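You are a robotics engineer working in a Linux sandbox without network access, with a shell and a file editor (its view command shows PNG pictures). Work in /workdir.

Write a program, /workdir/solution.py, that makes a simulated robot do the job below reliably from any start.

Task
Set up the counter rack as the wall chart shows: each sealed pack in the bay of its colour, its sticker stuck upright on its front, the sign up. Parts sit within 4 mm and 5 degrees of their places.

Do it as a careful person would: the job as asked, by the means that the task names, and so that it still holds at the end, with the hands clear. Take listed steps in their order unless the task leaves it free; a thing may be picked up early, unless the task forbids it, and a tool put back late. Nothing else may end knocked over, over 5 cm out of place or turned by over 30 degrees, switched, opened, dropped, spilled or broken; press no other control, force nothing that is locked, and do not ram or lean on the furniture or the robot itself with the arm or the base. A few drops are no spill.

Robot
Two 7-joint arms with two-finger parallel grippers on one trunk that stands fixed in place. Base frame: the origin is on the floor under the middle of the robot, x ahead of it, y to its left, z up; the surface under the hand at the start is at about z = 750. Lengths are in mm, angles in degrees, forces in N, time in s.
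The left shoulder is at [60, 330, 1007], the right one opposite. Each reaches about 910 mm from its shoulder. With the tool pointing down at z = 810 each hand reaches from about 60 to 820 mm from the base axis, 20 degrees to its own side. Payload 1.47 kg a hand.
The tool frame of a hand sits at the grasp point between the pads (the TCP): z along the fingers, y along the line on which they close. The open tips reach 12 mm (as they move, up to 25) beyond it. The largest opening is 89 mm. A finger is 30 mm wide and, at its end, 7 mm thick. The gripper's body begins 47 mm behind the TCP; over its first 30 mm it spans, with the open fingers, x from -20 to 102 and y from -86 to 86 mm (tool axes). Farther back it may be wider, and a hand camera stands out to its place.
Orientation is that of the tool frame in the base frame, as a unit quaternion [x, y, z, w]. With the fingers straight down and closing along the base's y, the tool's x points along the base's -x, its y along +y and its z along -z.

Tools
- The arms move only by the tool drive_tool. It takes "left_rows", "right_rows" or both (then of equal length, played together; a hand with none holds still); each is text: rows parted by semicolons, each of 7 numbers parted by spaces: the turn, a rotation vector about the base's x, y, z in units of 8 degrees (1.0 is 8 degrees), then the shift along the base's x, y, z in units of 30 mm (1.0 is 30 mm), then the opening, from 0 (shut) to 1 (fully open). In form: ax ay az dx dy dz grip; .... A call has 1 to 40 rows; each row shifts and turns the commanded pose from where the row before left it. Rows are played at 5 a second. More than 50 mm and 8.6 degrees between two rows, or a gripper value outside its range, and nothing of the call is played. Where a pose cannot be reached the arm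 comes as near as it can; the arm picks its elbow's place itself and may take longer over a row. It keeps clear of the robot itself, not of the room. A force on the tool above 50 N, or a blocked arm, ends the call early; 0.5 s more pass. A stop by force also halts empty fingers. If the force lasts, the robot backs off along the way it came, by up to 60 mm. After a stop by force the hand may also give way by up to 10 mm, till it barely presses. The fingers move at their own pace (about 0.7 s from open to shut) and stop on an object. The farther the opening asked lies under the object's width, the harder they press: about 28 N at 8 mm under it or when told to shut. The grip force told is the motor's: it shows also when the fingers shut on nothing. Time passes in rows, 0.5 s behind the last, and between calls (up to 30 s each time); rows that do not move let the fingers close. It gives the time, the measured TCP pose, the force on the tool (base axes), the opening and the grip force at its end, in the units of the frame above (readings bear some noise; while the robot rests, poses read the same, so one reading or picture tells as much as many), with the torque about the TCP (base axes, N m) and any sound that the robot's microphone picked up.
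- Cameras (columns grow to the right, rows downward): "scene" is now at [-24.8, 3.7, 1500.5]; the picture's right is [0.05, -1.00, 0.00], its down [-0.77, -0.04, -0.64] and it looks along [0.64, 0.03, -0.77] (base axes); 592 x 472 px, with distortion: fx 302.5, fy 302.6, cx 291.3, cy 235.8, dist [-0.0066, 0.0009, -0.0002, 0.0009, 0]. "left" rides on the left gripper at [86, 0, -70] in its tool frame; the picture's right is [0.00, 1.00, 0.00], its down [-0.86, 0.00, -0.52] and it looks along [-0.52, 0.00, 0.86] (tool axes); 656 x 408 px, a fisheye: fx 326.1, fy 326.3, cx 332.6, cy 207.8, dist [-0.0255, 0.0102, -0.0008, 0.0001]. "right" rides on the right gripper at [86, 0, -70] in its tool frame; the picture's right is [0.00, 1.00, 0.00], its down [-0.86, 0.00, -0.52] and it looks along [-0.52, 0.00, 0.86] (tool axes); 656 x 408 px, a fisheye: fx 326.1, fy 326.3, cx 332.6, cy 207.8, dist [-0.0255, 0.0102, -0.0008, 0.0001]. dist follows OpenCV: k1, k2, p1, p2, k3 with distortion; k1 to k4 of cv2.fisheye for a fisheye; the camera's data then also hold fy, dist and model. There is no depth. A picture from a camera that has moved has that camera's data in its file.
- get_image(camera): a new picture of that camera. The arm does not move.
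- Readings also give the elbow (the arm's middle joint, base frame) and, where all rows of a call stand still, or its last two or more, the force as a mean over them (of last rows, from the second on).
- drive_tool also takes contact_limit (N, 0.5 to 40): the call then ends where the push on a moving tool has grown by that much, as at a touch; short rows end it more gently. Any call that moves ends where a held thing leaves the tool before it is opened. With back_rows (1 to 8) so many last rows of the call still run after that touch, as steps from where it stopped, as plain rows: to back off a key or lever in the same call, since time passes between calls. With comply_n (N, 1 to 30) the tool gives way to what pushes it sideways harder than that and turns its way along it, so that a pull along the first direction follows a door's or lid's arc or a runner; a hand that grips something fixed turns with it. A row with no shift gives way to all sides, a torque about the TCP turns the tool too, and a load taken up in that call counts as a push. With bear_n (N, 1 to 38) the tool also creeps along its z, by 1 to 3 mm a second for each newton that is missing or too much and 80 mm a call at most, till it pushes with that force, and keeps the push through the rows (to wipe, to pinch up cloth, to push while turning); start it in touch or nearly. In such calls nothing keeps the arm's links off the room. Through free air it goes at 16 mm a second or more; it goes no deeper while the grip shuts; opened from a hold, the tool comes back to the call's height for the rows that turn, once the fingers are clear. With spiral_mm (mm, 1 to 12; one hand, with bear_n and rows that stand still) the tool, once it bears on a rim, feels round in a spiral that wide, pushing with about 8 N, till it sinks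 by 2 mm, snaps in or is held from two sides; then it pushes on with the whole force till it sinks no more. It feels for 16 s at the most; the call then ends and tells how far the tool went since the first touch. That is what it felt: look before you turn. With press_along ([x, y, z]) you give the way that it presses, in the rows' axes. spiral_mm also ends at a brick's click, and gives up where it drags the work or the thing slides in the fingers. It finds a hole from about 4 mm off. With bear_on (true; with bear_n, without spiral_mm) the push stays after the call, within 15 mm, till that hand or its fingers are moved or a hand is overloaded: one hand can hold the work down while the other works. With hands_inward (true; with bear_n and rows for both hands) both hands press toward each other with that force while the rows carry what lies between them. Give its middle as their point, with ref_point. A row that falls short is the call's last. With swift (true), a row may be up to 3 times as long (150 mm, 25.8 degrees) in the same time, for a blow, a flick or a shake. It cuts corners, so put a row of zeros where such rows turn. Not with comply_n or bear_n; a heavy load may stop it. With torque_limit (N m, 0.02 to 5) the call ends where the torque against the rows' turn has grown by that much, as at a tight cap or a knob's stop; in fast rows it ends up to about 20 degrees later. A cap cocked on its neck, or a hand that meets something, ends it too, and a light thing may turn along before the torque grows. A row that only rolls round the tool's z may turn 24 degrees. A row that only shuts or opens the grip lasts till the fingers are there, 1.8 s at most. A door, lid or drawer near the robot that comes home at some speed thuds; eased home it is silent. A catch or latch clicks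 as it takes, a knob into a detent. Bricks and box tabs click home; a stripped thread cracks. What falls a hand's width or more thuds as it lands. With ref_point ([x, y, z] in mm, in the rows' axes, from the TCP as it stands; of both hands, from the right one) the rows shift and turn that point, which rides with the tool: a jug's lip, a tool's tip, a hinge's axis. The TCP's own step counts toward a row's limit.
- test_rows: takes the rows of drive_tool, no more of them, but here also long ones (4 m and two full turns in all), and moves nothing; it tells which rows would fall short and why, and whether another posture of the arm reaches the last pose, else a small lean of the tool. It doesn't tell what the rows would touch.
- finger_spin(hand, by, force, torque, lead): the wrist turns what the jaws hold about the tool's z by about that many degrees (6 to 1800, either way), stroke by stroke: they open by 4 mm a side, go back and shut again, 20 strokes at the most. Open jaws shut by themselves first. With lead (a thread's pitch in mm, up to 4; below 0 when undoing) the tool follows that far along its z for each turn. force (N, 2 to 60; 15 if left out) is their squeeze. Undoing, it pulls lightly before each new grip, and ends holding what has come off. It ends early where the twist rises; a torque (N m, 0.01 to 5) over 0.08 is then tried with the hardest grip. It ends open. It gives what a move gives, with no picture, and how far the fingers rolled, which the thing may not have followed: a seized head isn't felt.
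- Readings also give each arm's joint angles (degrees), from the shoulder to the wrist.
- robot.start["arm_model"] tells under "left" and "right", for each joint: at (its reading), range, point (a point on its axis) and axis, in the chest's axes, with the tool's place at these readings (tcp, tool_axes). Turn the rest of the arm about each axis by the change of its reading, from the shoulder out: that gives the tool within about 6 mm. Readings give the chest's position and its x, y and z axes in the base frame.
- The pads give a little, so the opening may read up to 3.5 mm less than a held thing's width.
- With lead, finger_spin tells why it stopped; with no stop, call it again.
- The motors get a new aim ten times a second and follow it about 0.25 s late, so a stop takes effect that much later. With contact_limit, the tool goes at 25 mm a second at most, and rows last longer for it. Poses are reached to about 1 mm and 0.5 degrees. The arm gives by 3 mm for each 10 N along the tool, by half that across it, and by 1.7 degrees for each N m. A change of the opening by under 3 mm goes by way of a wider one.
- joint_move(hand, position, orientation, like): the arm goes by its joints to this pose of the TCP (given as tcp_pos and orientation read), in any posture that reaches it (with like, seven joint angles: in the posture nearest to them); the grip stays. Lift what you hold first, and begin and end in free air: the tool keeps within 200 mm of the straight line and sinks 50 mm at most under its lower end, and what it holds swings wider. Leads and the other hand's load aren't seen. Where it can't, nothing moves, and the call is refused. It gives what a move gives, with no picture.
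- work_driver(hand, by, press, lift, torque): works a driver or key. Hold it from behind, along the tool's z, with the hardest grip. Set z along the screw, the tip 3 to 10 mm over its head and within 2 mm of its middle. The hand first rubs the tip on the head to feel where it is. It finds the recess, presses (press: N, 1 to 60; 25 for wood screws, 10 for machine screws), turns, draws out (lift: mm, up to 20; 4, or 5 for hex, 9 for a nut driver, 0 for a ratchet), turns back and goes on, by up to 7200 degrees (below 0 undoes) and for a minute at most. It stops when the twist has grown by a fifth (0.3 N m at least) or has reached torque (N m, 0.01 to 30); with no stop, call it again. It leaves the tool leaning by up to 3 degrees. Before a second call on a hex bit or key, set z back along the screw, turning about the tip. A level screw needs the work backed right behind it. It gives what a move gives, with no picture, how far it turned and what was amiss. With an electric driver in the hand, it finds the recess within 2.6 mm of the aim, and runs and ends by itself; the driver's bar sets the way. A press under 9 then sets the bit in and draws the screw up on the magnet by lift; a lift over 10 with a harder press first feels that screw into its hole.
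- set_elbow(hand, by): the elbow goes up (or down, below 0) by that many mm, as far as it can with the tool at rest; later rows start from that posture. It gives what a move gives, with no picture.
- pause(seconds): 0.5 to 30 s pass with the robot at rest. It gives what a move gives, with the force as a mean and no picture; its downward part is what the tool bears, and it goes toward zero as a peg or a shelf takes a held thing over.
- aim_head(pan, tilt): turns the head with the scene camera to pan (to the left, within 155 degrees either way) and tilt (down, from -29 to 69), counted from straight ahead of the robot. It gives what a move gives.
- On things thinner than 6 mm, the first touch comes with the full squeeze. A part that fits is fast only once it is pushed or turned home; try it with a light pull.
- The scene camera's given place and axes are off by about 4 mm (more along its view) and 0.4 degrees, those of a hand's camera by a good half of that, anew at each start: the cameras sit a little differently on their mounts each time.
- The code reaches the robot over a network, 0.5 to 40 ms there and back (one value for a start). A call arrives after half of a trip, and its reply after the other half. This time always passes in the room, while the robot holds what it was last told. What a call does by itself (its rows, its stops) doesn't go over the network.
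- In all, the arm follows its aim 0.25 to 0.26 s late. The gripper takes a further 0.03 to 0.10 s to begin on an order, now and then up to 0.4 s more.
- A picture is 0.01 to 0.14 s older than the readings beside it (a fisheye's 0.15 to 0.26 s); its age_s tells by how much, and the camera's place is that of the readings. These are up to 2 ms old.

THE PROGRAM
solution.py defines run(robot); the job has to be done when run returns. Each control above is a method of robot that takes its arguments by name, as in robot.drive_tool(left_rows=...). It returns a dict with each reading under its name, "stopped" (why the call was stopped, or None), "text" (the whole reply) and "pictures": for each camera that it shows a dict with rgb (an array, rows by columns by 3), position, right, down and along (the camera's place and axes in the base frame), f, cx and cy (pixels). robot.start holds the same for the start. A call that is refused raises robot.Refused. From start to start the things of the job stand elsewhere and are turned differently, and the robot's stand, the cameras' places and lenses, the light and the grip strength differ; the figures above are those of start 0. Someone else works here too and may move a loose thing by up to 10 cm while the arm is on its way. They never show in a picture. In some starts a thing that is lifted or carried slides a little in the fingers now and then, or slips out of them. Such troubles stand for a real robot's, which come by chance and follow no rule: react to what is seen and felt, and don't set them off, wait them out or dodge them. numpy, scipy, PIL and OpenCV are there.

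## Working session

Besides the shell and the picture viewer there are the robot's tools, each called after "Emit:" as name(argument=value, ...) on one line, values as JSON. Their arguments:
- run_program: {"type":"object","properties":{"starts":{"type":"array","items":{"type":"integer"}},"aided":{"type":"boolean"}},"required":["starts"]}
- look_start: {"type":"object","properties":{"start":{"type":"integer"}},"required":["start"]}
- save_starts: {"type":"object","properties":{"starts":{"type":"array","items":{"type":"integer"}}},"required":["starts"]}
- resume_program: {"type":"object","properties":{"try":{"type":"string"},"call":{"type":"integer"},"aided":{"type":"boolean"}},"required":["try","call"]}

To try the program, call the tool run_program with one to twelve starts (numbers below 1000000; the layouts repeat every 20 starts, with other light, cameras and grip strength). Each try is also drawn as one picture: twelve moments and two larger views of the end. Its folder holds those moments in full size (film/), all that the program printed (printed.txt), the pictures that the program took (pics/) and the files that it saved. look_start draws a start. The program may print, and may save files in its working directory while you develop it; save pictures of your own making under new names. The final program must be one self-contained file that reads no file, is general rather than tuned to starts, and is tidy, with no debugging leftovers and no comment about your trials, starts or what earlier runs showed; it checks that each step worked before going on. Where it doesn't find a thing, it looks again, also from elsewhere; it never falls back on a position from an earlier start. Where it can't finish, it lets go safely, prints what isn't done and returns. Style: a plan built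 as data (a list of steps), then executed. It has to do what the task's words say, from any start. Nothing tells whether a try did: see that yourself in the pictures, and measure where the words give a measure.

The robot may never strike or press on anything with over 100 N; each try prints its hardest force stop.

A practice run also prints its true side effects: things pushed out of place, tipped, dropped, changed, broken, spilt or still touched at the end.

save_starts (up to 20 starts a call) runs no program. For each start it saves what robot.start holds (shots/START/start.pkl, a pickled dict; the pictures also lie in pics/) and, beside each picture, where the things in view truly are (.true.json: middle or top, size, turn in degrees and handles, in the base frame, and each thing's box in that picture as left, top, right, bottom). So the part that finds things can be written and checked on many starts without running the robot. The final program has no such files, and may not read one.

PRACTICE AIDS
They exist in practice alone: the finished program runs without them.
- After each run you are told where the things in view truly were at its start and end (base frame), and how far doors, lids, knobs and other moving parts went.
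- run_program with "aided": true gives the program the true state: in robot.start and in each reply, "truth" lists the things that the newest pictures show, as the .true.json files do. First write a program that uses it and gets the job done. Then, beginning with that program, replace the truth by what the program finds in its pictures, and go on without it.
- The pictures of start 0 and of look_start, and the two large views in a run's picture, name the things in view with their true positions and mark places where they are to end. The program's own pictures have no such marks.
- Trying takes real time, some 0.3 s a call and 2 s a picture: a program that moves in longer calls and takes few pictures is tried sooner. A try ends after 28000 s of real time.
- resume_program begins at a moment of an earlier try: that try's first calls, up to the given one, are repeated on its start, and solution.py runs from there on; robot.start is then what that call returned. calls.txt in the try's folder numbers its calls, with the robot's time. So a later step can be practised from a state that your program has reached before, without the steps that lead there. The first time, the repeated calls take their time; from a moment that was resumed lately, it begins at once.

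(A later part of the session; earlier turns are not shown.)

```bash
cd /workdir; cat src/e_cell.py src/g_stickers.py
```

```text
# ---------------------------------------------------------------- the work cell: what is where, and how to get about

TABLE_SOLID = Box(Pose(), (0, -1500, 0), (1500, 1500, TABLE))
SURVEY_SPOTS = {"right": [(440, -300, 1070)], "left": [(440, 30, 1070), (440, 320, 1070)]}
SURVEY_SHIFTS = [(0, 0, 0), (70, 70, -20), (30, -70, 0)]


class Cell:
    def __init__(self, robot):
        readings = dict(robot.start)
        self.hands = {side: Hand(robot, side, readings) for side in ("right", "left")}
        self.rack, self.sign, self.stand, self.bowl, self.posts = Rack(), Sign(), Stand(), Bowl(), [Post(), Post()]
        self.packs = {flavour: Pack(flavour) for flavour in FLAVOURS}
        self.stickers = {flavour: Sticker(flavour) for flavour in FLAVOURS}
        self.things = [self.rack, self.sign, self.stand, self.bowl, *self.packs.values(), *self.posts]
        self.footprints, self.survey_shifts = np.empty((0, 2)), itertools.cycle(SURVEY_SHIFTS)

    def other(self, hand):
        return self.hands["left" if hand.side == "right" else "right"]

    def obstacles(self, *but):
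        return [solid for thing in self.things if thing not in but for solid in thing.solids()]

    def is_on_table(self, point):
        """Whether the point lies well within the ground on which things have been seen."""
        return (ConvexHull(self.footprints).equations @ (*point[:2], 1)).max() < -20

    # seeing

    def look(self, hand):
        picture = hand.picture()
        hands = [solid.carried(hand.pose) for solid in hand_solids(hand.width)[:8]] + self.other(hand).solids()
        if hand.mount_error is None:
            error, quality = mount_error_from(picture, hand.width)
            hand.mount_error = error if quality > 0.6 else Pose()
            hand.table_colour = View(picture).without(hands).table_colour()
        return View(picture, hand.mount_error, hand.table_colour).without(hands)

    def unblocked(self, views, thing):
        """The views without whatever stands in front of the thing; for a post, also without the rack, whose wood is like its own."""
        if thing is self.rack:
            covers = [solid for other in self.things if other is not thing for solid in other.cover()]
            return [view.without(covers) for view in views]
        points, alike = thing.pose(0.7 * skin_of(thing.shape, 30)), self.rack.solids() if thing in self.posts else []
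        sights = [np.linspace(points, view.pose.p, 50).reshape(-1, 3) for view in views]
        return [view.without(alike + [solid for solid in self.obstacles(thing) if room(sight, [solid]) < -1])
                for view, sight in zip(views, sights)]

    def put(self, thing, pose):
        """Notes a thing's pose. What sits in the rack goes with the rack."""
        thing.pose = pose
        for part in self.things:
            if part.place:
                part.pose = self.rack.pose * part.place

    def find(self, thing, views, area, least_merit=0):
        """Seeks the thing within the area, clear of all others."""
        skin, others = skin_of(thing.shape), self.obstacles(thing, *[part for part in self.things if part.place])
        for pose, merit in thing.sightings(views, area):
            if merit > least_merit and room(pose(skin), others) > -5 and room(pose(0.5 * skin), others) > 0:
                self.put(thing, pose)
                return True
        return False

    def recognise(self, thing, views):
        """Notes just where a thing stands, if that is about where it did. Gives the merit."""
        pose, merit = thing.judge(self.unblocked(views, thing), thing.pose)
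        if merit:
            self.put(thing, pose)
        return merit

    def track(self, thing, views):
        """Finds a thing again: where it was, or where someone has moved it."""
        merit, nearby = self.recognise(thing, views), np.r_[thing.pose.p[:2] - 130, thing.pose.p[:2] + 130]
        return merit > 0.6 or self.find(thing, self.unblocked(views, thing), nearby, 1.3 * merit) or merit > 0

    def track_neighbours(self, thing, views):
        for other in self.things:
            if other not in (thing, self.rack) and other.pose and not other.place:
                clear = self.unblocked(views, other)
                if other.shown(clear) > 0.8 and other.likeness(clear, other.pose) < other.least_likeness:
                    self.track(other, views)

    def track_rack(self, views):
        """Notes where just the rack stands, while a part is on its way to it."""
        if not self.recognise(self.rack, views):
            raise Trouble("the rack isn't where it was")

    def survey(self):
        """Looks over the whole table, and again from other spots while something is missing."""
        for _ in SURVEY_SHIFTS:
            shift, views = next(self.survey_shifts), []
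            for side, hand in self.hands.items():
                for spot in SURVEY_SPOTS[side]:
                    self.go(hand, Pose(np.add(spot, shift), DOWN), opening=FULL_OPENING)
                    views.append(self.look(hand))
                self.park(hand)
            if self.find_rack(views) and self.find_loose_things(views):
                return
        if not self.rack.bays:
            raise Trouble("the rack and its bays aren't to be seen")

    def find_rack(self, views):
        rack = self.rack
        if not (rack.pose and self.track(rack, views) or self.find(rack, views, WORK_AREA)):
            return False
        rack.bays = rack.bays or rack.read_bays(views)
        return bool(rack.bays and self.recognise(rack, views))

    def find_loose_things(self, views):
        """Tells whether all were seen. One that wasn't still counts as standing where it last did."""
        loose = [thing for thing in self.things if thing is not self.rack and not thing.place]
        lost = {thing: thing.pose for thing in loose if not (thing.pose and self.track(thing, views))}
        for thing in lost:
            thing.pose = None
        found = [self.find(thing, [view.without(self.obstacles()) for view in views], WORK_AREA) for thing in lost]
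        for thing, pose in lost.items():
            thing.pose = thing.pose or pose
        self.footprints = np.vstack([self.footprints, skin_of(self.obstacles(self.bowl), 100)[:, :2]])
        return all(found)

    def refit(self, thing, views, grasp_point):
        """Finds a held thing that may have slid or turned between the pads. Gives its pose and how well that fits."""
        views, pivot = self.unblocked(views, thing), Pose(thing.pose.inverse()(grasp_point))
        edges = [thing.edges(view, thing.pose) for view in views]

        def merit(poses):
            points = np.array([pose(thing.pattern.points) for pose in poses])
            support = sum(edge_support(view, poses, lines, 1.6) + thing.pattern.stands_out(view, points) for view, lines in zip(views, edges))
            return support - 0.002 * np.array([np.hypot(*pose.gap(thing.pose)) for pose in poses])

        slides = np.array(list(itertools.product(*[range(-21 * free, 21 * free + 1, 3) for free in thing.play])))
        poses = [(thing.pose * pivot).nudged(slide) * pivot.inverse() for slide in slides]
        merits, guesses = merit(poses), [thing.pose]
        for _ in range(4):
            guesses.append(poses[merits.argmax()])
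            merits[np.linalg.norm(slides - slides[merits.argmax()], axis=1) < 8] = -np.inf
        freedom = np.where(thing.play, 15, (0.7, 1, 1, 0.5, 0.5, 0.5))
        poses, fits = zip(*[thing.fit(views, guess, freedom, reaches=(5, 4, 3, 2, 2, 2)) for guess in guesses])
        best = np.argmax(merit(poses) + fits)
        return poses[best], fits[best]

    # getting about

    def clearance(self, hand, skin, poses, *but):
        return room(np.vstack([pose(skin) for pose in poses]), self.obstacles(hand.load, *but))

    def go(self, hand, *path, opening):
        """Takes the hand to path[0], in a posture from which it can follow the rest of the path."""
        goal, (joints, strain) = path[0], hand.arm.posture(path)
        if joints is None:
            raise Trouble(f"the {hand.side} arm can't reach that far")
        skin, straight = skin_of(hand_solids(max(opening, hand.width)), 20), between([hand.aim, goal], 30, 15)
        room_at_ends = self.clearance(hand, skin, [hand.aim, goal])
        hand.opening = hand.opening if hand.load else opening
        if (self.clearance(hand, skin, straight) >= min(30, room_at_ends - 1)
                and hand.arm.follow([*straight, *path], hand.joints) < strain + 20 and hand.reaches([*straight, *path])):
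            return hand.move(goal, step=35)
        height = max([TABLE + 150, *skin_of([TABLE_SOLID, *self.obstacles()], 3000)[:, 2]]) + 125
        if hand.aim.p[2] < height - 5:
            hand.drive(hand.aloft(hand.aim, height, hand.joints)[0], step=35)
        if hand.pose.p[2] < height - 30:
            raise Trouble(f"the {hand.side} hand can't rise clear of the things")
        hand.swing(*hand.aloft(goal, height, joints))
        if hand.aim.gap(goal)[0] > 2:
            hand.move(goal, step=35)

    def park(self, hand):
        spot = Pose((330, 0, 1080) + 560 * hand.outward, DOWN)
        if hand.pose.gap(spot)[0] > 20:
            self.go(hand, spot, opening=hand.opening)

    def routes(self, skin, start, end, *but):
        """Ways from above start to above end: turning the short or the long way round, straight or bowed toward the robot."""
        for bow, winding in itertools.product((0, 120), (0, -np.sign(rotvec(end.R @ start.R.T)[2]))):
            corners = [start.toward(end, k / 4) for k in range(5)]
            corners = [Pose(pose.p - bow * np.sin(k * np.pi / 4) * X, turn(Z, 90 * k * winding) @ pose.R) for k, pose in enumerate(corners)]
            yield self.lifted(skin, [start] + between(corners, 16, 8), *but)

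    def carry(self, hand, goal):
        """Takes the hand and what it holds to above the goal, by the route that is easiest on the arm."""
        routes = self.routes(hand.skin(), hand.aim, goal, hand.load)
        hand.move(*min(routes, key=lambda route: hand.arm.follow([*route[::2], goal], hand.joints) + len(route) / 4), step=16)

    def lifted(self, skin, poses, *but):
        """The poses, raised into one arch that passes over everything."""
        obstacles, heights = [TABLE_SOLID, *self.obstacles(*but)], []
        for pose in poses:
            points, lift = pose(skin), 0
            while (lack := 20 - room(points + lift * Z, obstacles)) > 0:
                lift += lack + 4
            heights.append(pose.p[2] + lift)
        heights = ndimage.maximum_filter1d(heights, 5)
        heights = np.minimum(np.maximum.accumulate(heights), np.maximum.accumulate(heights[::-1])[::-1])
        return [pose.shifted((height - pose.p[2]) * Z) for pose, height in zip(poses, heights)]


# ---------------------------------------------------------------- sticking the stickers on

class Labeller:
    """The right hand peels a sticker off by its free top third, the tab, and lays its foot on the pack.

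    The left hand's fingertip pins the foot while the right one lets go, and then dabs the rest down."""
    TAB, FOOT, HANGING = Pose((0, 22 / 3, 0)), (-6, -15.5), 88 / 3

    def __init__(self, cell):
        self.cell, self.right, self.left, self.taken_from = cell, cell.hands["right"], cell.hands["left"], None
        self.aim_off = np.zeros(3)  # on the pack's face, against the way that the stickers so far have missed
        along = turn(Z, -20) @ -Y
        self.pinch = Pose((5, 3.2 + corner_drop(20), 0) - tip_reach(0) * along, axes_from(along, Z))

    def stick(self, sticker):
        cell, right, left = self.cell, self.right, self.left
        face = self.face(sticker)
        paths = {angle: [tab * self.pinch for tab in self.laying(face, angle)] for angle in range(40, 61, 5)}
        angle = min(paths, key=lambda angle: right.arm.posture(paths[angle])[1] + 2 * angle)
        waiting = self.fingertip(face, *self.FOOT, 12) * Pose(-110 * Z)
        cell.go(left, waiting, waiting * Pose(120 * Z), opening=0)
        if self.fetch(sticker, paths[angle]):
            cell.carry(right, paths[angle][0])
            right.move(paths[angle][0], step=16)
            right.hold = right.pose.inverse() * self.spot(sticker)
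            self.lay(self.face(sticker) * Pose(self.aim_off), angle)
            left.move(waiting)
        self.check(sticker)

    # poses

    def face(self, sticker):
        """The sticker's place on its pack."""
        pack = self.cell.packs[sticker.flavour]
        return self.cell.rack.pose * pack.place * Pose(13 * Z)

    def laying(self, face, angle):
        """The tab's poses while the sticker is laid, at an angle to the face: over it, surely touching, and with its foot flat."""
        touching = turn(X, angle) @ (0, self.HANGING, 0) - 22 * Y
        return [face * Pose(point, turn(X, angle)) for point in (touching + 12 * Z, touching - 2 * Z, (0, 5.6, 7))]

    @staticmethod
    def fingertip(face, x, y, height):
        """The left tool's pose with the edge of its shut fingertips at that point over the face."""
        along = turn(Z, -15) @ turn(Y, -60) @ -Z
        axes = axes_from(along, np.cross(along, Z))
        return face * Pose((x, y, height) - axes @ (-15, 0, tip_reach(0)), axes)

    # fetching

    def fetch(self, sticker, onward):
        """Gets the sticker into the right hand, in a posture from which that can follow the onward path.

        Tells whether it has it: a sticker that is neither on its liner nor in the hand may be on its pack already."""
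        if self.find_on_liner(sticker):
            self.peel(sticker, onward)
        elif self.right.load is sticker:
            self.cell.go(self.right, onward[0].shifted(HOVER), *onward, opening=0)
        return self.right.load is sticker

    def find_on_liner(self, sticker):
        cell, stand, hand = self.cell, self.cell.stand, self.right
        if not stand.pose:
            raise Trouble("the sticker stand isn't to be seen")
        sticker.on_liner = True
        for along in ((0, 1, -1.1), (0.2, 1, -0.9), (-0.2, 1, -1.3)):
            before = stand.pose
            cell.go(hand, viewpoint((before * stand.liner).p, before.R @ along, 220), opening=40)
            views = [cell.look(hand).without(sticker.solids() if hand.load else [])]
            if cell.track(stand, views) and stand.pose.gap(before)[0] < 40:
                row = [stand.pose * stand.liner * Pose((x, y, 0)) for x in range(-90, 91, 2) for y in (-3, 0, 3)]
                pose, likeness = sticker.seek(views, row)
                pose, fit = sticker.fit(views, pose, (4, 2, 2, 0, 0, 0))
                if likeness > 0.3 and fit > 0.5:
                    sticker.pose, hand.load = pose, None
                    return True
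        sticker.on_liner = False
        return False

    def peel(self, sticker, onward):
        cell, hand = self.cell, self.right
        pinch = sticker.pose * self.TAB * Pose(0.7 * Z, turn(X, 30)) * self.pinch
        peeled = pinch.shifted(sticker.pose.R @ (0, -3, 20))
        cell.go(hand, pinch * Pose(-45 * Z), pinch, pinch.shifted(100 * Z), *onward, opening=20)
        pose, fit = sticker.fit(cell.unblocked([cell.look(hand)], cell.stand), sticker.pose, (2, 2, 2, 0, 0, 0))
        if fit > 0.4 and pose.gap(sticker.pose)[0] < 4 and hand.feel(pinch, step=6):
            hand.grip(0)
        if hand.width > 2.5:
            hand.grip(20)
            raise Trouble(f"the fingers didn't get round the {sticker.name}")
        sticker.on_liner, self.taken_from = False, [peeled, pinch]
        hand.load, hand.hold = sticker, (self.TAB * Pose(1.2 * Y) * self.pinch).inverse()
        hand.move(peeled, step=3)

    def put_back(self):
        """Lays the held sticker back on its liner."""
        hand = self.right
        self.cell.go(hand, self.taken_from[0].shifted(HOVER), *self.taken_from, opening=0)
        hand.feel(*self.taken_from)
        hand.load = None
        hand.grip(20)

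    # sticking

    def look(self):
        """Notes where the rack stands. Gives the left hand's view, raised or lowered till the rack in it rests on the table."""
        cell, view = self.cell, self.cell.look(self.left)
        cell.track_rack([view])
        pose, _ = cell.rack.fit(cell.unblocked([view], cell.rack), cell.rack.pose, (8, 8, 1.5, 0, 0, 5), reaches=(3, 2, 2))
        lift = (TABLE - pose.p[2]) * Z
        cell.put(cell.rack, pose.shifted(lift))
        view.pose = view.pose.shifted(lift)
        return view

    def spot(self, sticker):
        """The sticker's pose in the fingers, or else on its pack. If need be, the left hand looks again from further off."""
        held = self.right.load is sticker
        for again in (False, True):
            if again:
                self.left.move(self.left.aim.shifted(25 * self.face(sticker).z))
            views = [self.look()]
            near = sticker.pose if held else self.face(sticker)
            slides = grid(range(-12, 13, 2), range(-12, 13, 2), range(-24, 25, 4))
            pose, likeness = sticker.seek(views, [near * flat(x, y, 0, angle) for x, y, angle in slides])
            pose, fit = sticker.fit(views, pose, (4, 4, 3 if held else 0, 0, 0, 30), reaches=(6, 5, 4, 3, 2))
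            if likeness > 0.2 and fit > 0.5:
                return pose
        raise Trouble(f"the {sticker.name} isn't seen {'in the fingers' if held else 'on its pack'}")

    def lay(self, face, angle):
        right, left = self.right, self.left
        right.move(*[tab * (right.hold * self.TAB).inverse() for tab in self.laying(face, angle)], step=3)
        left.move(self.fingertip(face, *self.FOOT, 12) * Pose(-20 * Z))
        left.move(self.fingertip(face, *self.FOOT, 12), self.fingertip(face, *self.FOOT, 3), step=4)
        left.press(-face.z, bear_on=True)
        right.aim, right.load = right.pose, None
        right.grip(8)
        right.move(right.aim.shifted(6 * face.y + face.z), right.aim.shifted(22 * face.y + face.z), step=2.5)
        right.back_off(60)
        left.aim = left.pose
        for y in (0, 15):
            left.move(left.aim.shifted(4 * face.z), self.fingertip(face, -2, y, 4), step=5)
            left.press(-face.z)
        left.move(left.aim.shifted(12 * face.z))

    def check(self, sticker):
        """A sticker that is stuck can't be set again, so one that sits off its place is only told."""
        pose = self.spot(sticker)
        gap = pose.gap(self.face(sticker))
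        self.aim_off -= 0.4 * np.clip(self.face(sticker).inverse()(pose.p), -3, 3)
        if any(gap > TOLERANCE):
            print(f"The {sticker.name} sits {gap[0]:.0f} mm and {gap[1]:.0f} degrees off its place.")
```

```bash
cd /workdir; cat src/f_parts.py src/z_run.py; cat devtail.py; cat mk.sh ed.py
```

```text
# ---------------------------------------------------------------- putting parts into the rack

TOLERANCE = np.array([4.0, 5.0])
HOVER = 70 * Z
HALF_TURN = Pose(R=turn(Z, 180))
SOCKET_ALONG, SOCKET_BACK, SOCKET_FLOOR, SIGN_HEIGHT = 120.0, 45.0, 12.0, 190.0
NUDGES = [(0, 0, 0), (0, 0, 0), (2, 0, 0), (-2, 0, 0), (0, -2, 0), (0, 2, 0)]

# A way to fit a part: by which hand, with the tool's pose on the part, and with the part's place in the rack.
Way = namedtuple("Way", "thing side grasp place")

# The openings to reach for a part, to squeeze it, while it is held, and to let it go; whether the other hand's camera
# helps; how far short of its place it may stop; and the way in, as offsets from its place in the rack's axes.
Handling = namedtuple("Handling", "opening squeeze width release watched slack entry")
HANDLING = {Pack: Handling(66, 48, 56, 64, False, 4, [Rack.backrest.R @ p for p in ((0, 42, 14), (0, 29, 1.7), (0, -0.5, 1.7))]),
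            Post: Handling(32, 0, 14, 30, True, 15, [130 * Z, 45 * Z, -10 * Z]),
            Sign: Handling(42, 0, 23, 45, True, 5, [45 * Z, 26 * Z, -2 * Z])}


def corner_drop(lean):
    """How far a leaning finger's lower corner lies under the middle of its tip."""
    return 15 * np.sin(np.radians(lean))


def pack_ways(cell):
    packs = sorted((pack for pack in cell.packs.values() if pack.pose), key=lambda pack: pack.pose.p[0])
    return [Way(pack, side, leaning_grasp((0, -8, corner_drop(lean) - 10.5), Y, lean, 55), cell.rack.seat(pack.flavour))
            for pack in packs for side in ("left", "right") for lean in (30, 20, 40, 12)]


def post_ways(cell, along):
    sides = ("left", "right") if along < 0 else ("right", "left")
    return [Way(post, side, end * leaning_grasp((50, 0, corner_drop(lean) - 5), X, lean, 14),
                Pose((along, SOCKET_BACK, SOCKET_FLOOR + 85), axes_from(-X, Y) if side == "left" else axes_from(X, -Y)) * end)
            for side in sides for lean in (45, 35) for post in cell.posts for end in (Pose(), HALF_TURN)]


def sign_ways(cell):
    return [Way(cell.sign, side, end * leaning_grasp((0, 0, 26 - depth), toward, lean, 23), Pose((0, SOCKET_BACK, SIGN_HEIGHT)) * end)
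            for side, toward in (("right", X), ("left", -X)) for lean, depth in ((45, 28), (50, 22), (35, 30)) for end in (Pose(), HALF_TURN)]


class Fitter:
    """Takes parts from the table and fits them into the rack."""

    def __init__(self, cell):
        self.cell, self.taken_from = cell, None

    def install(self, ways_of, *arguments):
        """Fits one more part, by any of the ways that ways_of(cell, *arguments) gives."""
        cell = self.cell
        ways = [way for way in ways_of(cell, *arguments) if way.thing.pose and not way.thing.place]
        if not ways:
            raise Trouble("the part isn't to be seen")
        hand, way, route = self.approach(ways)
        self.taken_from = way.thing.pose
        self.grasp(hand, way, 0.85 * HOVER)
        hand.move(*route, self.entry(way)[0] * way.grasp, step=16)
        eyes = [hand, self.watcher(hand, way)] if HANDLING[type(way.thing)].watched else [hand]
        for _ in range(3):
            self.insert(hand, way, eyes)
            self.let_go(hand)
            if self.sits_right(way, eyes):
                aside = cell.rack.pose.inverse()(way.thing.pose.p) - way.place.p
                way.thing.place = way.place.shifted(aside * X)
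                return
            self.grasp(hand, way, -55 * hand.aim.z)
            self.draw_out(hand, way)
        raise Trouble(f"the {way.thing.name} doesn't come to sit right")

    # planning

    def entry(self, way, nudge=(0, 0, 0)):
        """The part's poses on its way in."""
        return [self.cell.rack.pose * way.place.shifted(offset + nudge) for offset in HANDLING[type(way.thing)].entry]

    def room_to_grasp(self, way, pose):
        skin = skin_of(hand_solids(HANDLING[type(way.thing)].opening), 10)
        descent = [(pose * way.grasp).shifted(share * HOVER) for share in (0, 0.2, 0.5, 1)]
        return self.cell.clearance(self.cell.hands[way.side], skin, descent, way.thing)

    def routes(self, way, pose):
        """The routes by which the arm can bring the part from a pose, each with its cost and the tool's whole path."""
        arm, free = self.cell.hands[way.side].arm, self.room_to_grasp(way, pose)
        pick, entry = pose * way.grasp, [part * way.grasp for part in self.entry(way)]
        if free < 4 or arm.posture([pick.shifted(HOVER), pick])[1] > 80:
            return
        skin = np.vstack([skin_of(hand_solids(HANDLING[type(way.thing)].width), 25), way.grasp.inverse()(skin_of(way.thing.shape))])
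        for route in self.cell.routes(skin, pick, entry[0], way.thing):
            path = [pick.shifted(HOVER), pick, *thinned(route, 2 + len(route) // 2), *entry]
            cost = arm.posture(path)[1] + 6 * max(0, 8 - free)
            if cost < 80:
                yield cost, route, path

    def plan(self, ways):
        """The first way that leaves room for the hand and is easy on the arm, else the easiest one; with its route and path."""
        best, least = None, np.inf
        for way in ways:
            for cost, route, path in self.routes(way, way.thing.pose):
                if cost < least:
                    best, least = (way, route, path), cost
                if least < 20:
                    return best
        return best

    def plan_drag(self, ways):
        """A hand, a hemmed-in part, and the path by which a fingertip slides it to where it can be grasped."""
        cell = self.cell
        lying = [way for way in ways if way.thing.draggable and way.thing.pose.p[2] < TABLE + way.thing.height + 3]
        for length, way, bearing in itertools.product((30, 50, 75, 100), lying, range(0, 360, 30)):
            thing, by, hand = way.thing, length * turn(Z, bearing) @ X, cell.hands[way.side]
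            skin, end = skin_of(thing.shape), thing.pose.shifted(by)
            hemmed = min(8, cell.clearance(hand, skin, [thing.pose], thing))
            if (cell.is_on_table(end.p) and cell.clearance(hand, skin, between([thing.pose, end], 10, 10), thing) > hemmed
                    and self.room_to_grasp(way, end) > 12 and any(cost < 50 for cost, *_ in self.routes(way, end))):
                for roll in range(0, 360, 90):
                    touch = thing.pose * thing.draggable * flat(0, 0, -tip_reach(0), roll)
                    path = [touch.shifted(HOVER), touch, touch.shifted(by)]
                    if cell.clearance(hand, skin_of(hand_solids(0)), path, thing) > 5 and hand.arm.posture(path)[1] < 60:
                        return hand, thing, path
        raise Trouble(f"there is no way to grasp the {ways[0].thing.name}")

    # picking up

    def hover(self, hand, thing, path, opening):
        """Brings the hand to the path's start. Tells whether a close look shows the part where it was taken to be."""
        cell, planned = self.cell, thing.pose
        cell.park(cell.other(hand))
        cell.go(hand, *path, opening=opening)
        views = [cell.look(hand)]
        if not cell.track(thing, views):
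            raise Trouble(f"the {thing.name} isn't where it was")
        cell.track_neighbours(thing, views)
        return max(thing.pose.gap(planned)) < 8

    def drag(self, hand, thing, path):
        if not self.hover(hand, thing, path, 0):
            return
        touch, by = thing.pose * thing.draggable * Pose(-tip_reach(0) * Z), path[2].p - path[1].p
        if hand.feel(Pose(touch.p + 4 * Z, hand.aim.R)):
            hand.press(-Z)
        if abs(hand.pose.p[2] - touch.p[2]) < 4:
            hand.press(-Z, hand.aim.shifted(by))
            thing.pose = thing.pose.shifted(by)
        hand.move(hand.aim.shifted(HOVER), step=12)
        if not self.cell.track(thing, [self.cell.look(hand)]):
            raise Trouble(f"the {thing.name} isn't where it was pushed")

    def approach(self, ways):
        """Brings a hand over a part that it can grasp and carry to its place."""
        for _ in range(8):
            plan = self.plan(ways)
            if not plan:
                self.drag(*self.plan_drag(ways))
                continue
            way, route, path = plan
            hand = self.cell.hands[way.side]
            if self.hover(hand, way.thing, path, HANDLING[type(way.thing)].opening) and self.room_to_grasp(way, way.thing.pose) > 2:
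                if hand.reaches(path):
                    return hand, way, route
                ways = [other for other in ways if other is not way] or ways
        raise Trouble(f"the {ways[0].thing.name} can't be approached")

    def grasp(self, hand, way, offset):
        """Comes at the part from that offset, looks once more, and takes hold."""
        thing, handling, pick = way.thing, HANDLING[type(way.thing)], way.thing.pose * way.grasp
        hand.move(pick.shifted(offset), step=10)
        if hand.feel(pick) and self.lies_between_fingers(hand, thing):
            hand.grip(handling.squeeze)
        if not self.holds(hand, thing):
            hand.grip(handling.opening)
            hand.move(hand.aim.shifted(offset), step=10)
            raise Trouble(f"the fingers didn't get round the {thing.name}")
        hand.load, hand.hold = thing, way.grasp.inverse()

    def lies_between_fingers(self, hand, thing):
        pose, fit = thing.fit(self.cell.unblocked([self.cell.look(hand)], thing), thing.pose, (3, 3, 0, 0, 0, 3))
        return fit > 0.25 and pose.gap(thing.pose)[0] < 7

    @staticmethod
    def holds(hand, thing):
        return abs(hand.width - HANDLING[type(thing)].width + 1) < 3.5

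    # fitting

    def watcher(self, holder, way):
        """Turns the free hand's camera on the part, from where it leaves the holding arm room. Gives that hand."""
        hand, entry = self.cell.other(holder), self.entry(way)
        target = entry[1].p - 35 * Z
        for aside, distance in ((0.3, 300), (0.7, 320), (0.1, 350), (1.2, 370)):
            pose = viewpoint(target, self.cell.rack.pose.R @ (aside * hand.outward[1], 1, -0.45 * np.hypot(aside, 1)), distance)
            if hand.arm.posture([pose])[1] < 80:
                self.cell.go(hand, pose, opening=FULL_OPENING)
                if holder.reaches([part * holder.hold.inverse() for part in entry]):
                    return hand
        raise Trouble(f"the {hand.side} hand finds no place to watch from")

    def measure(self, hand, eyes):
        """Sees how the part sits in the fingers, and where the rack stands."""
        cell, thing = self.cell, hand.load
        if not self.holds(hand, thing):
            raise Trouble(f"the {thing.name} has left the fingers")
        views = [cell.look(eye) for eye in eyes]
        pose, fit = cell.refit(thing, views, hand.pose.p)
        if fit > 0.3:
            thing.pose, hand.hold = pose, hand.pose.inverse() * pose
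        cell.track_rack(views)

    def insert(self, hand, way, eyes):
        """Feels the part in, with a look before each leg. Where it catches, it tries again a little to the side."""
        for nudge in NUDGES:
            for leg in (0, 1):
                self.measure(hand, eyes)
                entry = self.entry(way, nudge)
                if not hand.feel(*[part * hand.hold.inverse() for part in entry[leg:leg + 2]], step=4):
                    break
            short = (way.thing.pose.p - (self.cell.rack.pose * way.place).p) @ unit(entry[1].p - entry[2].p)
            if short < HANDLING[type(way.thing)].slack and self.holds(hand, way.thing):
                return
            self.draw_out(hand, way)
        raise Trouble(f"the {way.thing.name} won't go in")

    def draw_out(self, hand, way):
        first, second, last = self.entry(way)
        out = unit(second.p - last.p)
        hand.move(hand.aim.shifted(out * max(0, (second.p - way.thing.pose.p) @ out)), first * hand.hold.inverse(), step=8)

    def let_go(self, hand):
        thing, hand.load = hand.load, None
        hand.grip(HANDLING[type(thing)].release)
        hand.back_off(55)

    def sits_right(self, way, eyes):
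        """Notes how the part sits, and tells whether that is its place. In doubt, it also looks from higher up."""
        cell, thing, views = self.cell, way.thing, []
        for again in (False, True, True):
            if again:
                eyes[-1].drive(eyes[-1].aim.shifted(45 * Z) * Pose(-15 * Z))
            views += [cell.look(eye) for eye in eyes]
            cell.recognise(cell.rack, views)
            thing.pose = place = cell.rack.pose * way.place
            pose, fit = cell.refit(thing, views, place.p)
            thing.pose = pose if fit > thing.least_fit else None
            if thing.pose and all(pose.gap(place) < TOLERANCE):
                return True
        if not thing.pose:
            raise Trouble(f"the {thing.name} isn't seen in its place")
        return False

    def put_down(self, hand):
        """Lays the held part back where it was taken from; one that has fallen must be sought anew."""
        cell, thing = self.cell, hand.load
        if not self.holds(hand, thing):
            thing.pose = hand.load = None
            return
        cell.park(cell.other(hand))
        goal = self.taken_from * hand.hold.inverse()
        cell.carry(hand, goal)
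        hand.feel(goal)
        self.let_go(hand)
        thing.pose = self.taken_from


# ---------------------------------------------------------------- the job

Step = namedtuple("Step", "title action arguments")
TRIES = 5


class Job:
    def __init__(self, robot):
        self.troubles = (Trouble, robot.Refused)
        self.cell = Cell(robot)
        self.fitter, self.labeller = Fitter(self.cell), Labeller(self.cell)

    def plan(self):
        """The chart's steps in its order. Of the packs, whichever can be grasped comes next."""
        install, stick = self.fitter.install, self.labeller.stick
        return [Step("find the rack and the parts", self.cell.survey, ()),
                *[Step(f"seat the {nth} pack", install, (pack_ways,)) for nth in ("first", "second", "third", "last")],
                *[Step(f"stick on the {sticker.name}", stick, (sticker,)) for sticker in self.cell.stickers.values()],
                Step("stand the left post", install, (post_ways, -SOCKET_ALONG)),
                Step("stand the right post", install, (post_ways, SOCKET_ALONG)),
                Step("put up the sign", install, (sign_ways,))]

    def clear_hands(self):
        """Lays down a held part and takes both hands out of the way."""
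        for hand in self.cell.hands.values():
            hand.aim = hand.pose
            if type(hand.load) not in HANDLING and hand.pose.p[2] < TABLE + 200:
                hand.drive(hand.aim * Pose(-40 * Z), step=8)
        for hand in self.cell.hands.values():
            if type(hand.load) in HANDLING:
                self.fitter.put_down(hand)
        for hand in self.cell.hands.values():
            self.cell.park(hand)

    def let_go_of_all(self):
        if type(self.labeller.right.load) is Sticker:
            self.labeller.put_back()
        self.clear_hands()

    def carry_out(self, step, afresh=True):
        """Tells whether the step got done. With `afresh`, each new try begins with clear hands and a new survey."""
        for attempt in range(TRIES):
            try:
                if attempt and afresh:
                    self.clear_hands()
                    self.cell.survey()
                step.action(*step.arguments)
                return True
            except self.troubles as trouble:
                print(f"{step.title}: {trouble}")
        return False


def run(robot):
    job = Job(robot)
    steps = job.plan()
    while steps and job.carry_out(steps[0]):
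        steps.pop(0)
    last = Step("take the hands clear", job.let_go_of_all, ())
    if not job.carry_out(last, afresh=False):
        steps.append(last)
    for step in steps:
        print(f"Not done: {step.title}")


import pickle, time, traceback
np.set_printoptions(suppress=True,precision=1,linewidth=200)
LOG=open('log.txt','w',buffering=1)
TIMES={}
def log(*a): print(*a,file=LOG)
NAMES={'tart':'tart','pillow':'pillow biscuit','berry':'berry biscuit','matcha':'matcha biscuit'}
def tname(th):
    if isinstance(th,Pack): return 'sealed %s pack'%NAMES[th.flavour.name]
    if isinstance(th,Sticker): return NAMES[th.flavour.name]+' sticker'
    return {'rack':'counter rack','sign':'shop sign','post':'sign post','bowl':'weighing bowl'}.get(th.name,th.name)
class Spy:
    def __init__(s,r):
        s.r=r; s.start=r.start; s.Refused=r.Refused; s.truth={}; s.n=0; s.last=dict(r.start); s.upd(r.start); s.cell=None; s.views=[]
    def upd(s,rep):
        T={}
        for t in rep.get('truth') or []: T.setdefault(t['name'],[]).append(t)
        for k,v in T.items(): s.truth[k]=(s.n,v)
        s.last.update(rep)
    def __getattr__(s,name):
        def f(**k):
            s.n+=1; t1=time.time()
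            try: rep=getattr(s.r,name)(**k); TIMES[name]=TIMES.get(name,0)+time.time()-t1
            except s.Refused as e: log('  #%d'%s.n,name,'REFUSED',e); raise
            s.upd(rep); who='/'.join(f.name for f in traceback.extract_stack()[-5:-1] if f.name not in('move','drive','picture','w','<listcomp>','_note'))
            if name=='get_image':
                c=k['camera']; C=s.cell
                st={'hands':{n:(h.mount_error and (h.mount_error.p,h.mount_error.R),h.table_colour,h.load and h.load.name) for n,h in C.hands.items()},
                    'things':[(t.name,t.pose and (t.pose.p,t.pose.R),t.place and (t.place.p,t.place.R)) for t in C.things+list(C.stickers.values())]}
                pickle.dump((rep['pictures'][c],rep.get('truth'),{a:b for a,b in s.last.items() if a not in('pictures','truth','arm_model')},c,st),open('%03d.pkl'%s.n,'wb'))
                log('  #%d'%s.n,'pic',c[0],who)
            elif name=='test_rows':
                if 'fall short' in rep['text']: log('  #%d'%s.n,'test',who,rep['text'][:150])
            elif name!='pause':
                h=k.get('hand') or ('left' if 'left_rows' in k else 'right')
                snd=[l for l in rep['text'].split('\n') if 'sound' in l or 'heard' in l]
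                log('  #%d'%s.n,name[:5],h[0],who,np.round(rep[h+'_tcp_pos']).astype(int),'F',rep[h+'_wrist_force'],'w',rep[h+'_grip_width'],('STOP '+rep['stopped'][:200].replace('the force on the tool changed by as much as was asked','TOUCH').split('; the commanded')[0]) if rep['stopped'] else '',*snd, np.round(rep[h+'_joint angles']).astype(int) if name=='joint_move' else '')
            return rep
        return f
    def err(s,th,pose,frame=None):
        n,ts=s.truth.get(tname(th),(0,[]))
        if not ts or pose is None or s.n-n>3: return '?'
        c=pose((0,0,{'rack':46,'sticker stand':30,'bowl':34}.get(th.name,0)))
        t=min(ts,key=lambda t:np.linalg.norm(c-t['centre'])); d=(c-t['centre'])@(frame or pose).R
        y=(np.degrees(np.arctan2(pose.x[1],pose.x[0]))-t['yaw']+90)%180-90
        return '%s y%.1f t%.0f/%d'%(d,y,angle_between(pose.z,Z),t['tilt'])
def wrap(cls,name,after,before=None):
    old=getattr(cls,name)
    def w(self,*a,**k):
        b=before(self,*a,**k) if before else None
        r=old(self,*a,**k); after(self,r,b,*a,**k); return r
    setattr(cls,name,w)
_run=run
def run(robot):
    S=Spy(robot); t0=time.time()
    wrap(Cell,'__init__',lambda c,*a:setattr(S,'cell',c))
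    def keep(th,r,b,*a,**k): th.lastfit=r[1]; th.lastpose=r[0]
    wrap(Thing,'fit',keep)
    def like(th,r,b,*a): th.lastlike=r
    wrap(Thing,'likeness',like)
    wrap(Cell,'recognise',lambda c,r,b,th,v:log('E recog',th.name,bool(r),'fit %.2f'%th.lastfit,'like %.2f'%getattr(th,'lastlike',0),'moved',np.array(th.pose.gap(b)),'err',S.err(th,th.pose)),lambda c,th,v:th.pose)
    wrap(Cell,'find',lambda c,r,b,th,*a:log('E find',th.name,r,r and th.pose.p[:2].round(),'err',S.err(th,th.pose)))
    def refitted(c,r,b,th,*a):
        th.lastfit=r[1]; th.lastpose=r[0]
        log('E refit',th.name,'fit %.2f'%r[1],'moved',(th.pose.inverse()*r[0]).p,rotvec(th.pose.R.T@r[0].R),'err',S.err(th,r[0]),'was',S.err(th,th.pose))
    wrap(Cell,'refit',refitted)
    wrap(Fitter,'sits_right',lambda f,r,b,w,v:log('E sits',w.thing.name,r,'fit %.2f'%w.thing.lastfit,np.array(w.thing.pose.gap(f.cell.rack.pose*w.place))))
    wrap(Fitter,'lies_between_fingers',lambda f,r,b,h,th:log('E between',th.name,r,'fit %.2f'%th.lastfit,np.array(th.lastpose.gap(th.pose)),'err',S.err(th,th.pose)))
    wrap(Labeller,'find_on_liner',lambda f,r,b,th:log('E liner',th.name,r,'fit %.2f'%getattr(th,'lastfit',0),'like %.2f'%getattr(th,'lastseek',0),'err',S.err(th,th.pose)))
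    wrap(Sticker,'seek',lambda th,r,*a:setattr(th,'lastseek',r[1]))
    def spotted(f,r,b,th):
        held=f.right.load is th; near=th.pose if held else f.face(th)
        log('E spot',th.name,'measure' if held else 'check','fit %.2f'%th.lastfit,'like %.2f'%th.lastseek,'moved',(near.inverse()*th.lastpose).p,rotvec(near.R.T@th.lastpose.R),'err',S.err(th,th.lastpose))
    wrap(Labeller,'spot',spotted)
    wrap(Fitter,'plan',lambda f,r,b,ways:log('E plan',r and (r[0].thing.name,r[0].side,'lean %.0f'%angle_between(r[2][1].z,-Z),len(r[1]))))
    wrap(Fitter,'plan_drag',lambda f,r,b,ways:log('E drag',r[1].name,r[0].side,r[2][2].p-r[2][1].p))
    OFF=open('offs.txt','w',buffering=1)
    wrap(Hand,'_note',lambda h,r,b,rep,goal,slack:OFF.write('#%d %s %s %.1f %.1f %s %s\n'%(S.n,h.side[0],int(bool(rep['stopped'])),*h.pose.gap(goal),h.pose.p-goal.p,'/'.join(f.name for f in traceback.extract_stack()[-7:-2] if f.name not in('w','<lambda>')))))
    if 'cheat' in globals(): cheat(S)
    old=Trouble.__init__
    def noisy(self,*a): log('E TROUBLE',*a); old(self,*a)
    Trouble.__init__=noisy
    import builtins
    globals()['print']=lambda *a,**k:(builtins.print(*a,**k) if k else builtins.print('E >>',*a,file=LOG))
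    wrap(Job,"carry_out",lambda *a,**k:0,lambda j,st,**k:log('E >>',st.title))
    try: _run(S)
    except Exception: log('E CRASH',traceback.format_exc()); builtins.print('CRASH')
    finally: log('E END clock',S.last.get('clock'),'calls',S.n,'real %.0f'%(time.time()-t0),'cpu %.0f'%time.process_time(),{k:round(v) for k,v in TIMES.items()})
#!/bin/bash
cd /workdir
if [ -z "$1" ]; then cat src/[a-z]_*.py > solution.py; else cat src/[a-z]_*.py devtail.py "$@" > solution.py; fi
python3 -m py_compile solution.py
def sub(f,a,b):
    f='/workdir/src/'+f if not f.startswith('/') else f
    s=open(f).read(); assert s.count(a)==1,(f,s.count(a),a); open(f,'w').write(s.replace(a,b))
def span(f,a,b,new):
    f='/workdir/src/'+f; s=open(f).read(); i=s.index(a); j=s.index(b,i) if b else len(s); open(f,'w').write(s[:i]+new+s[j:])
```

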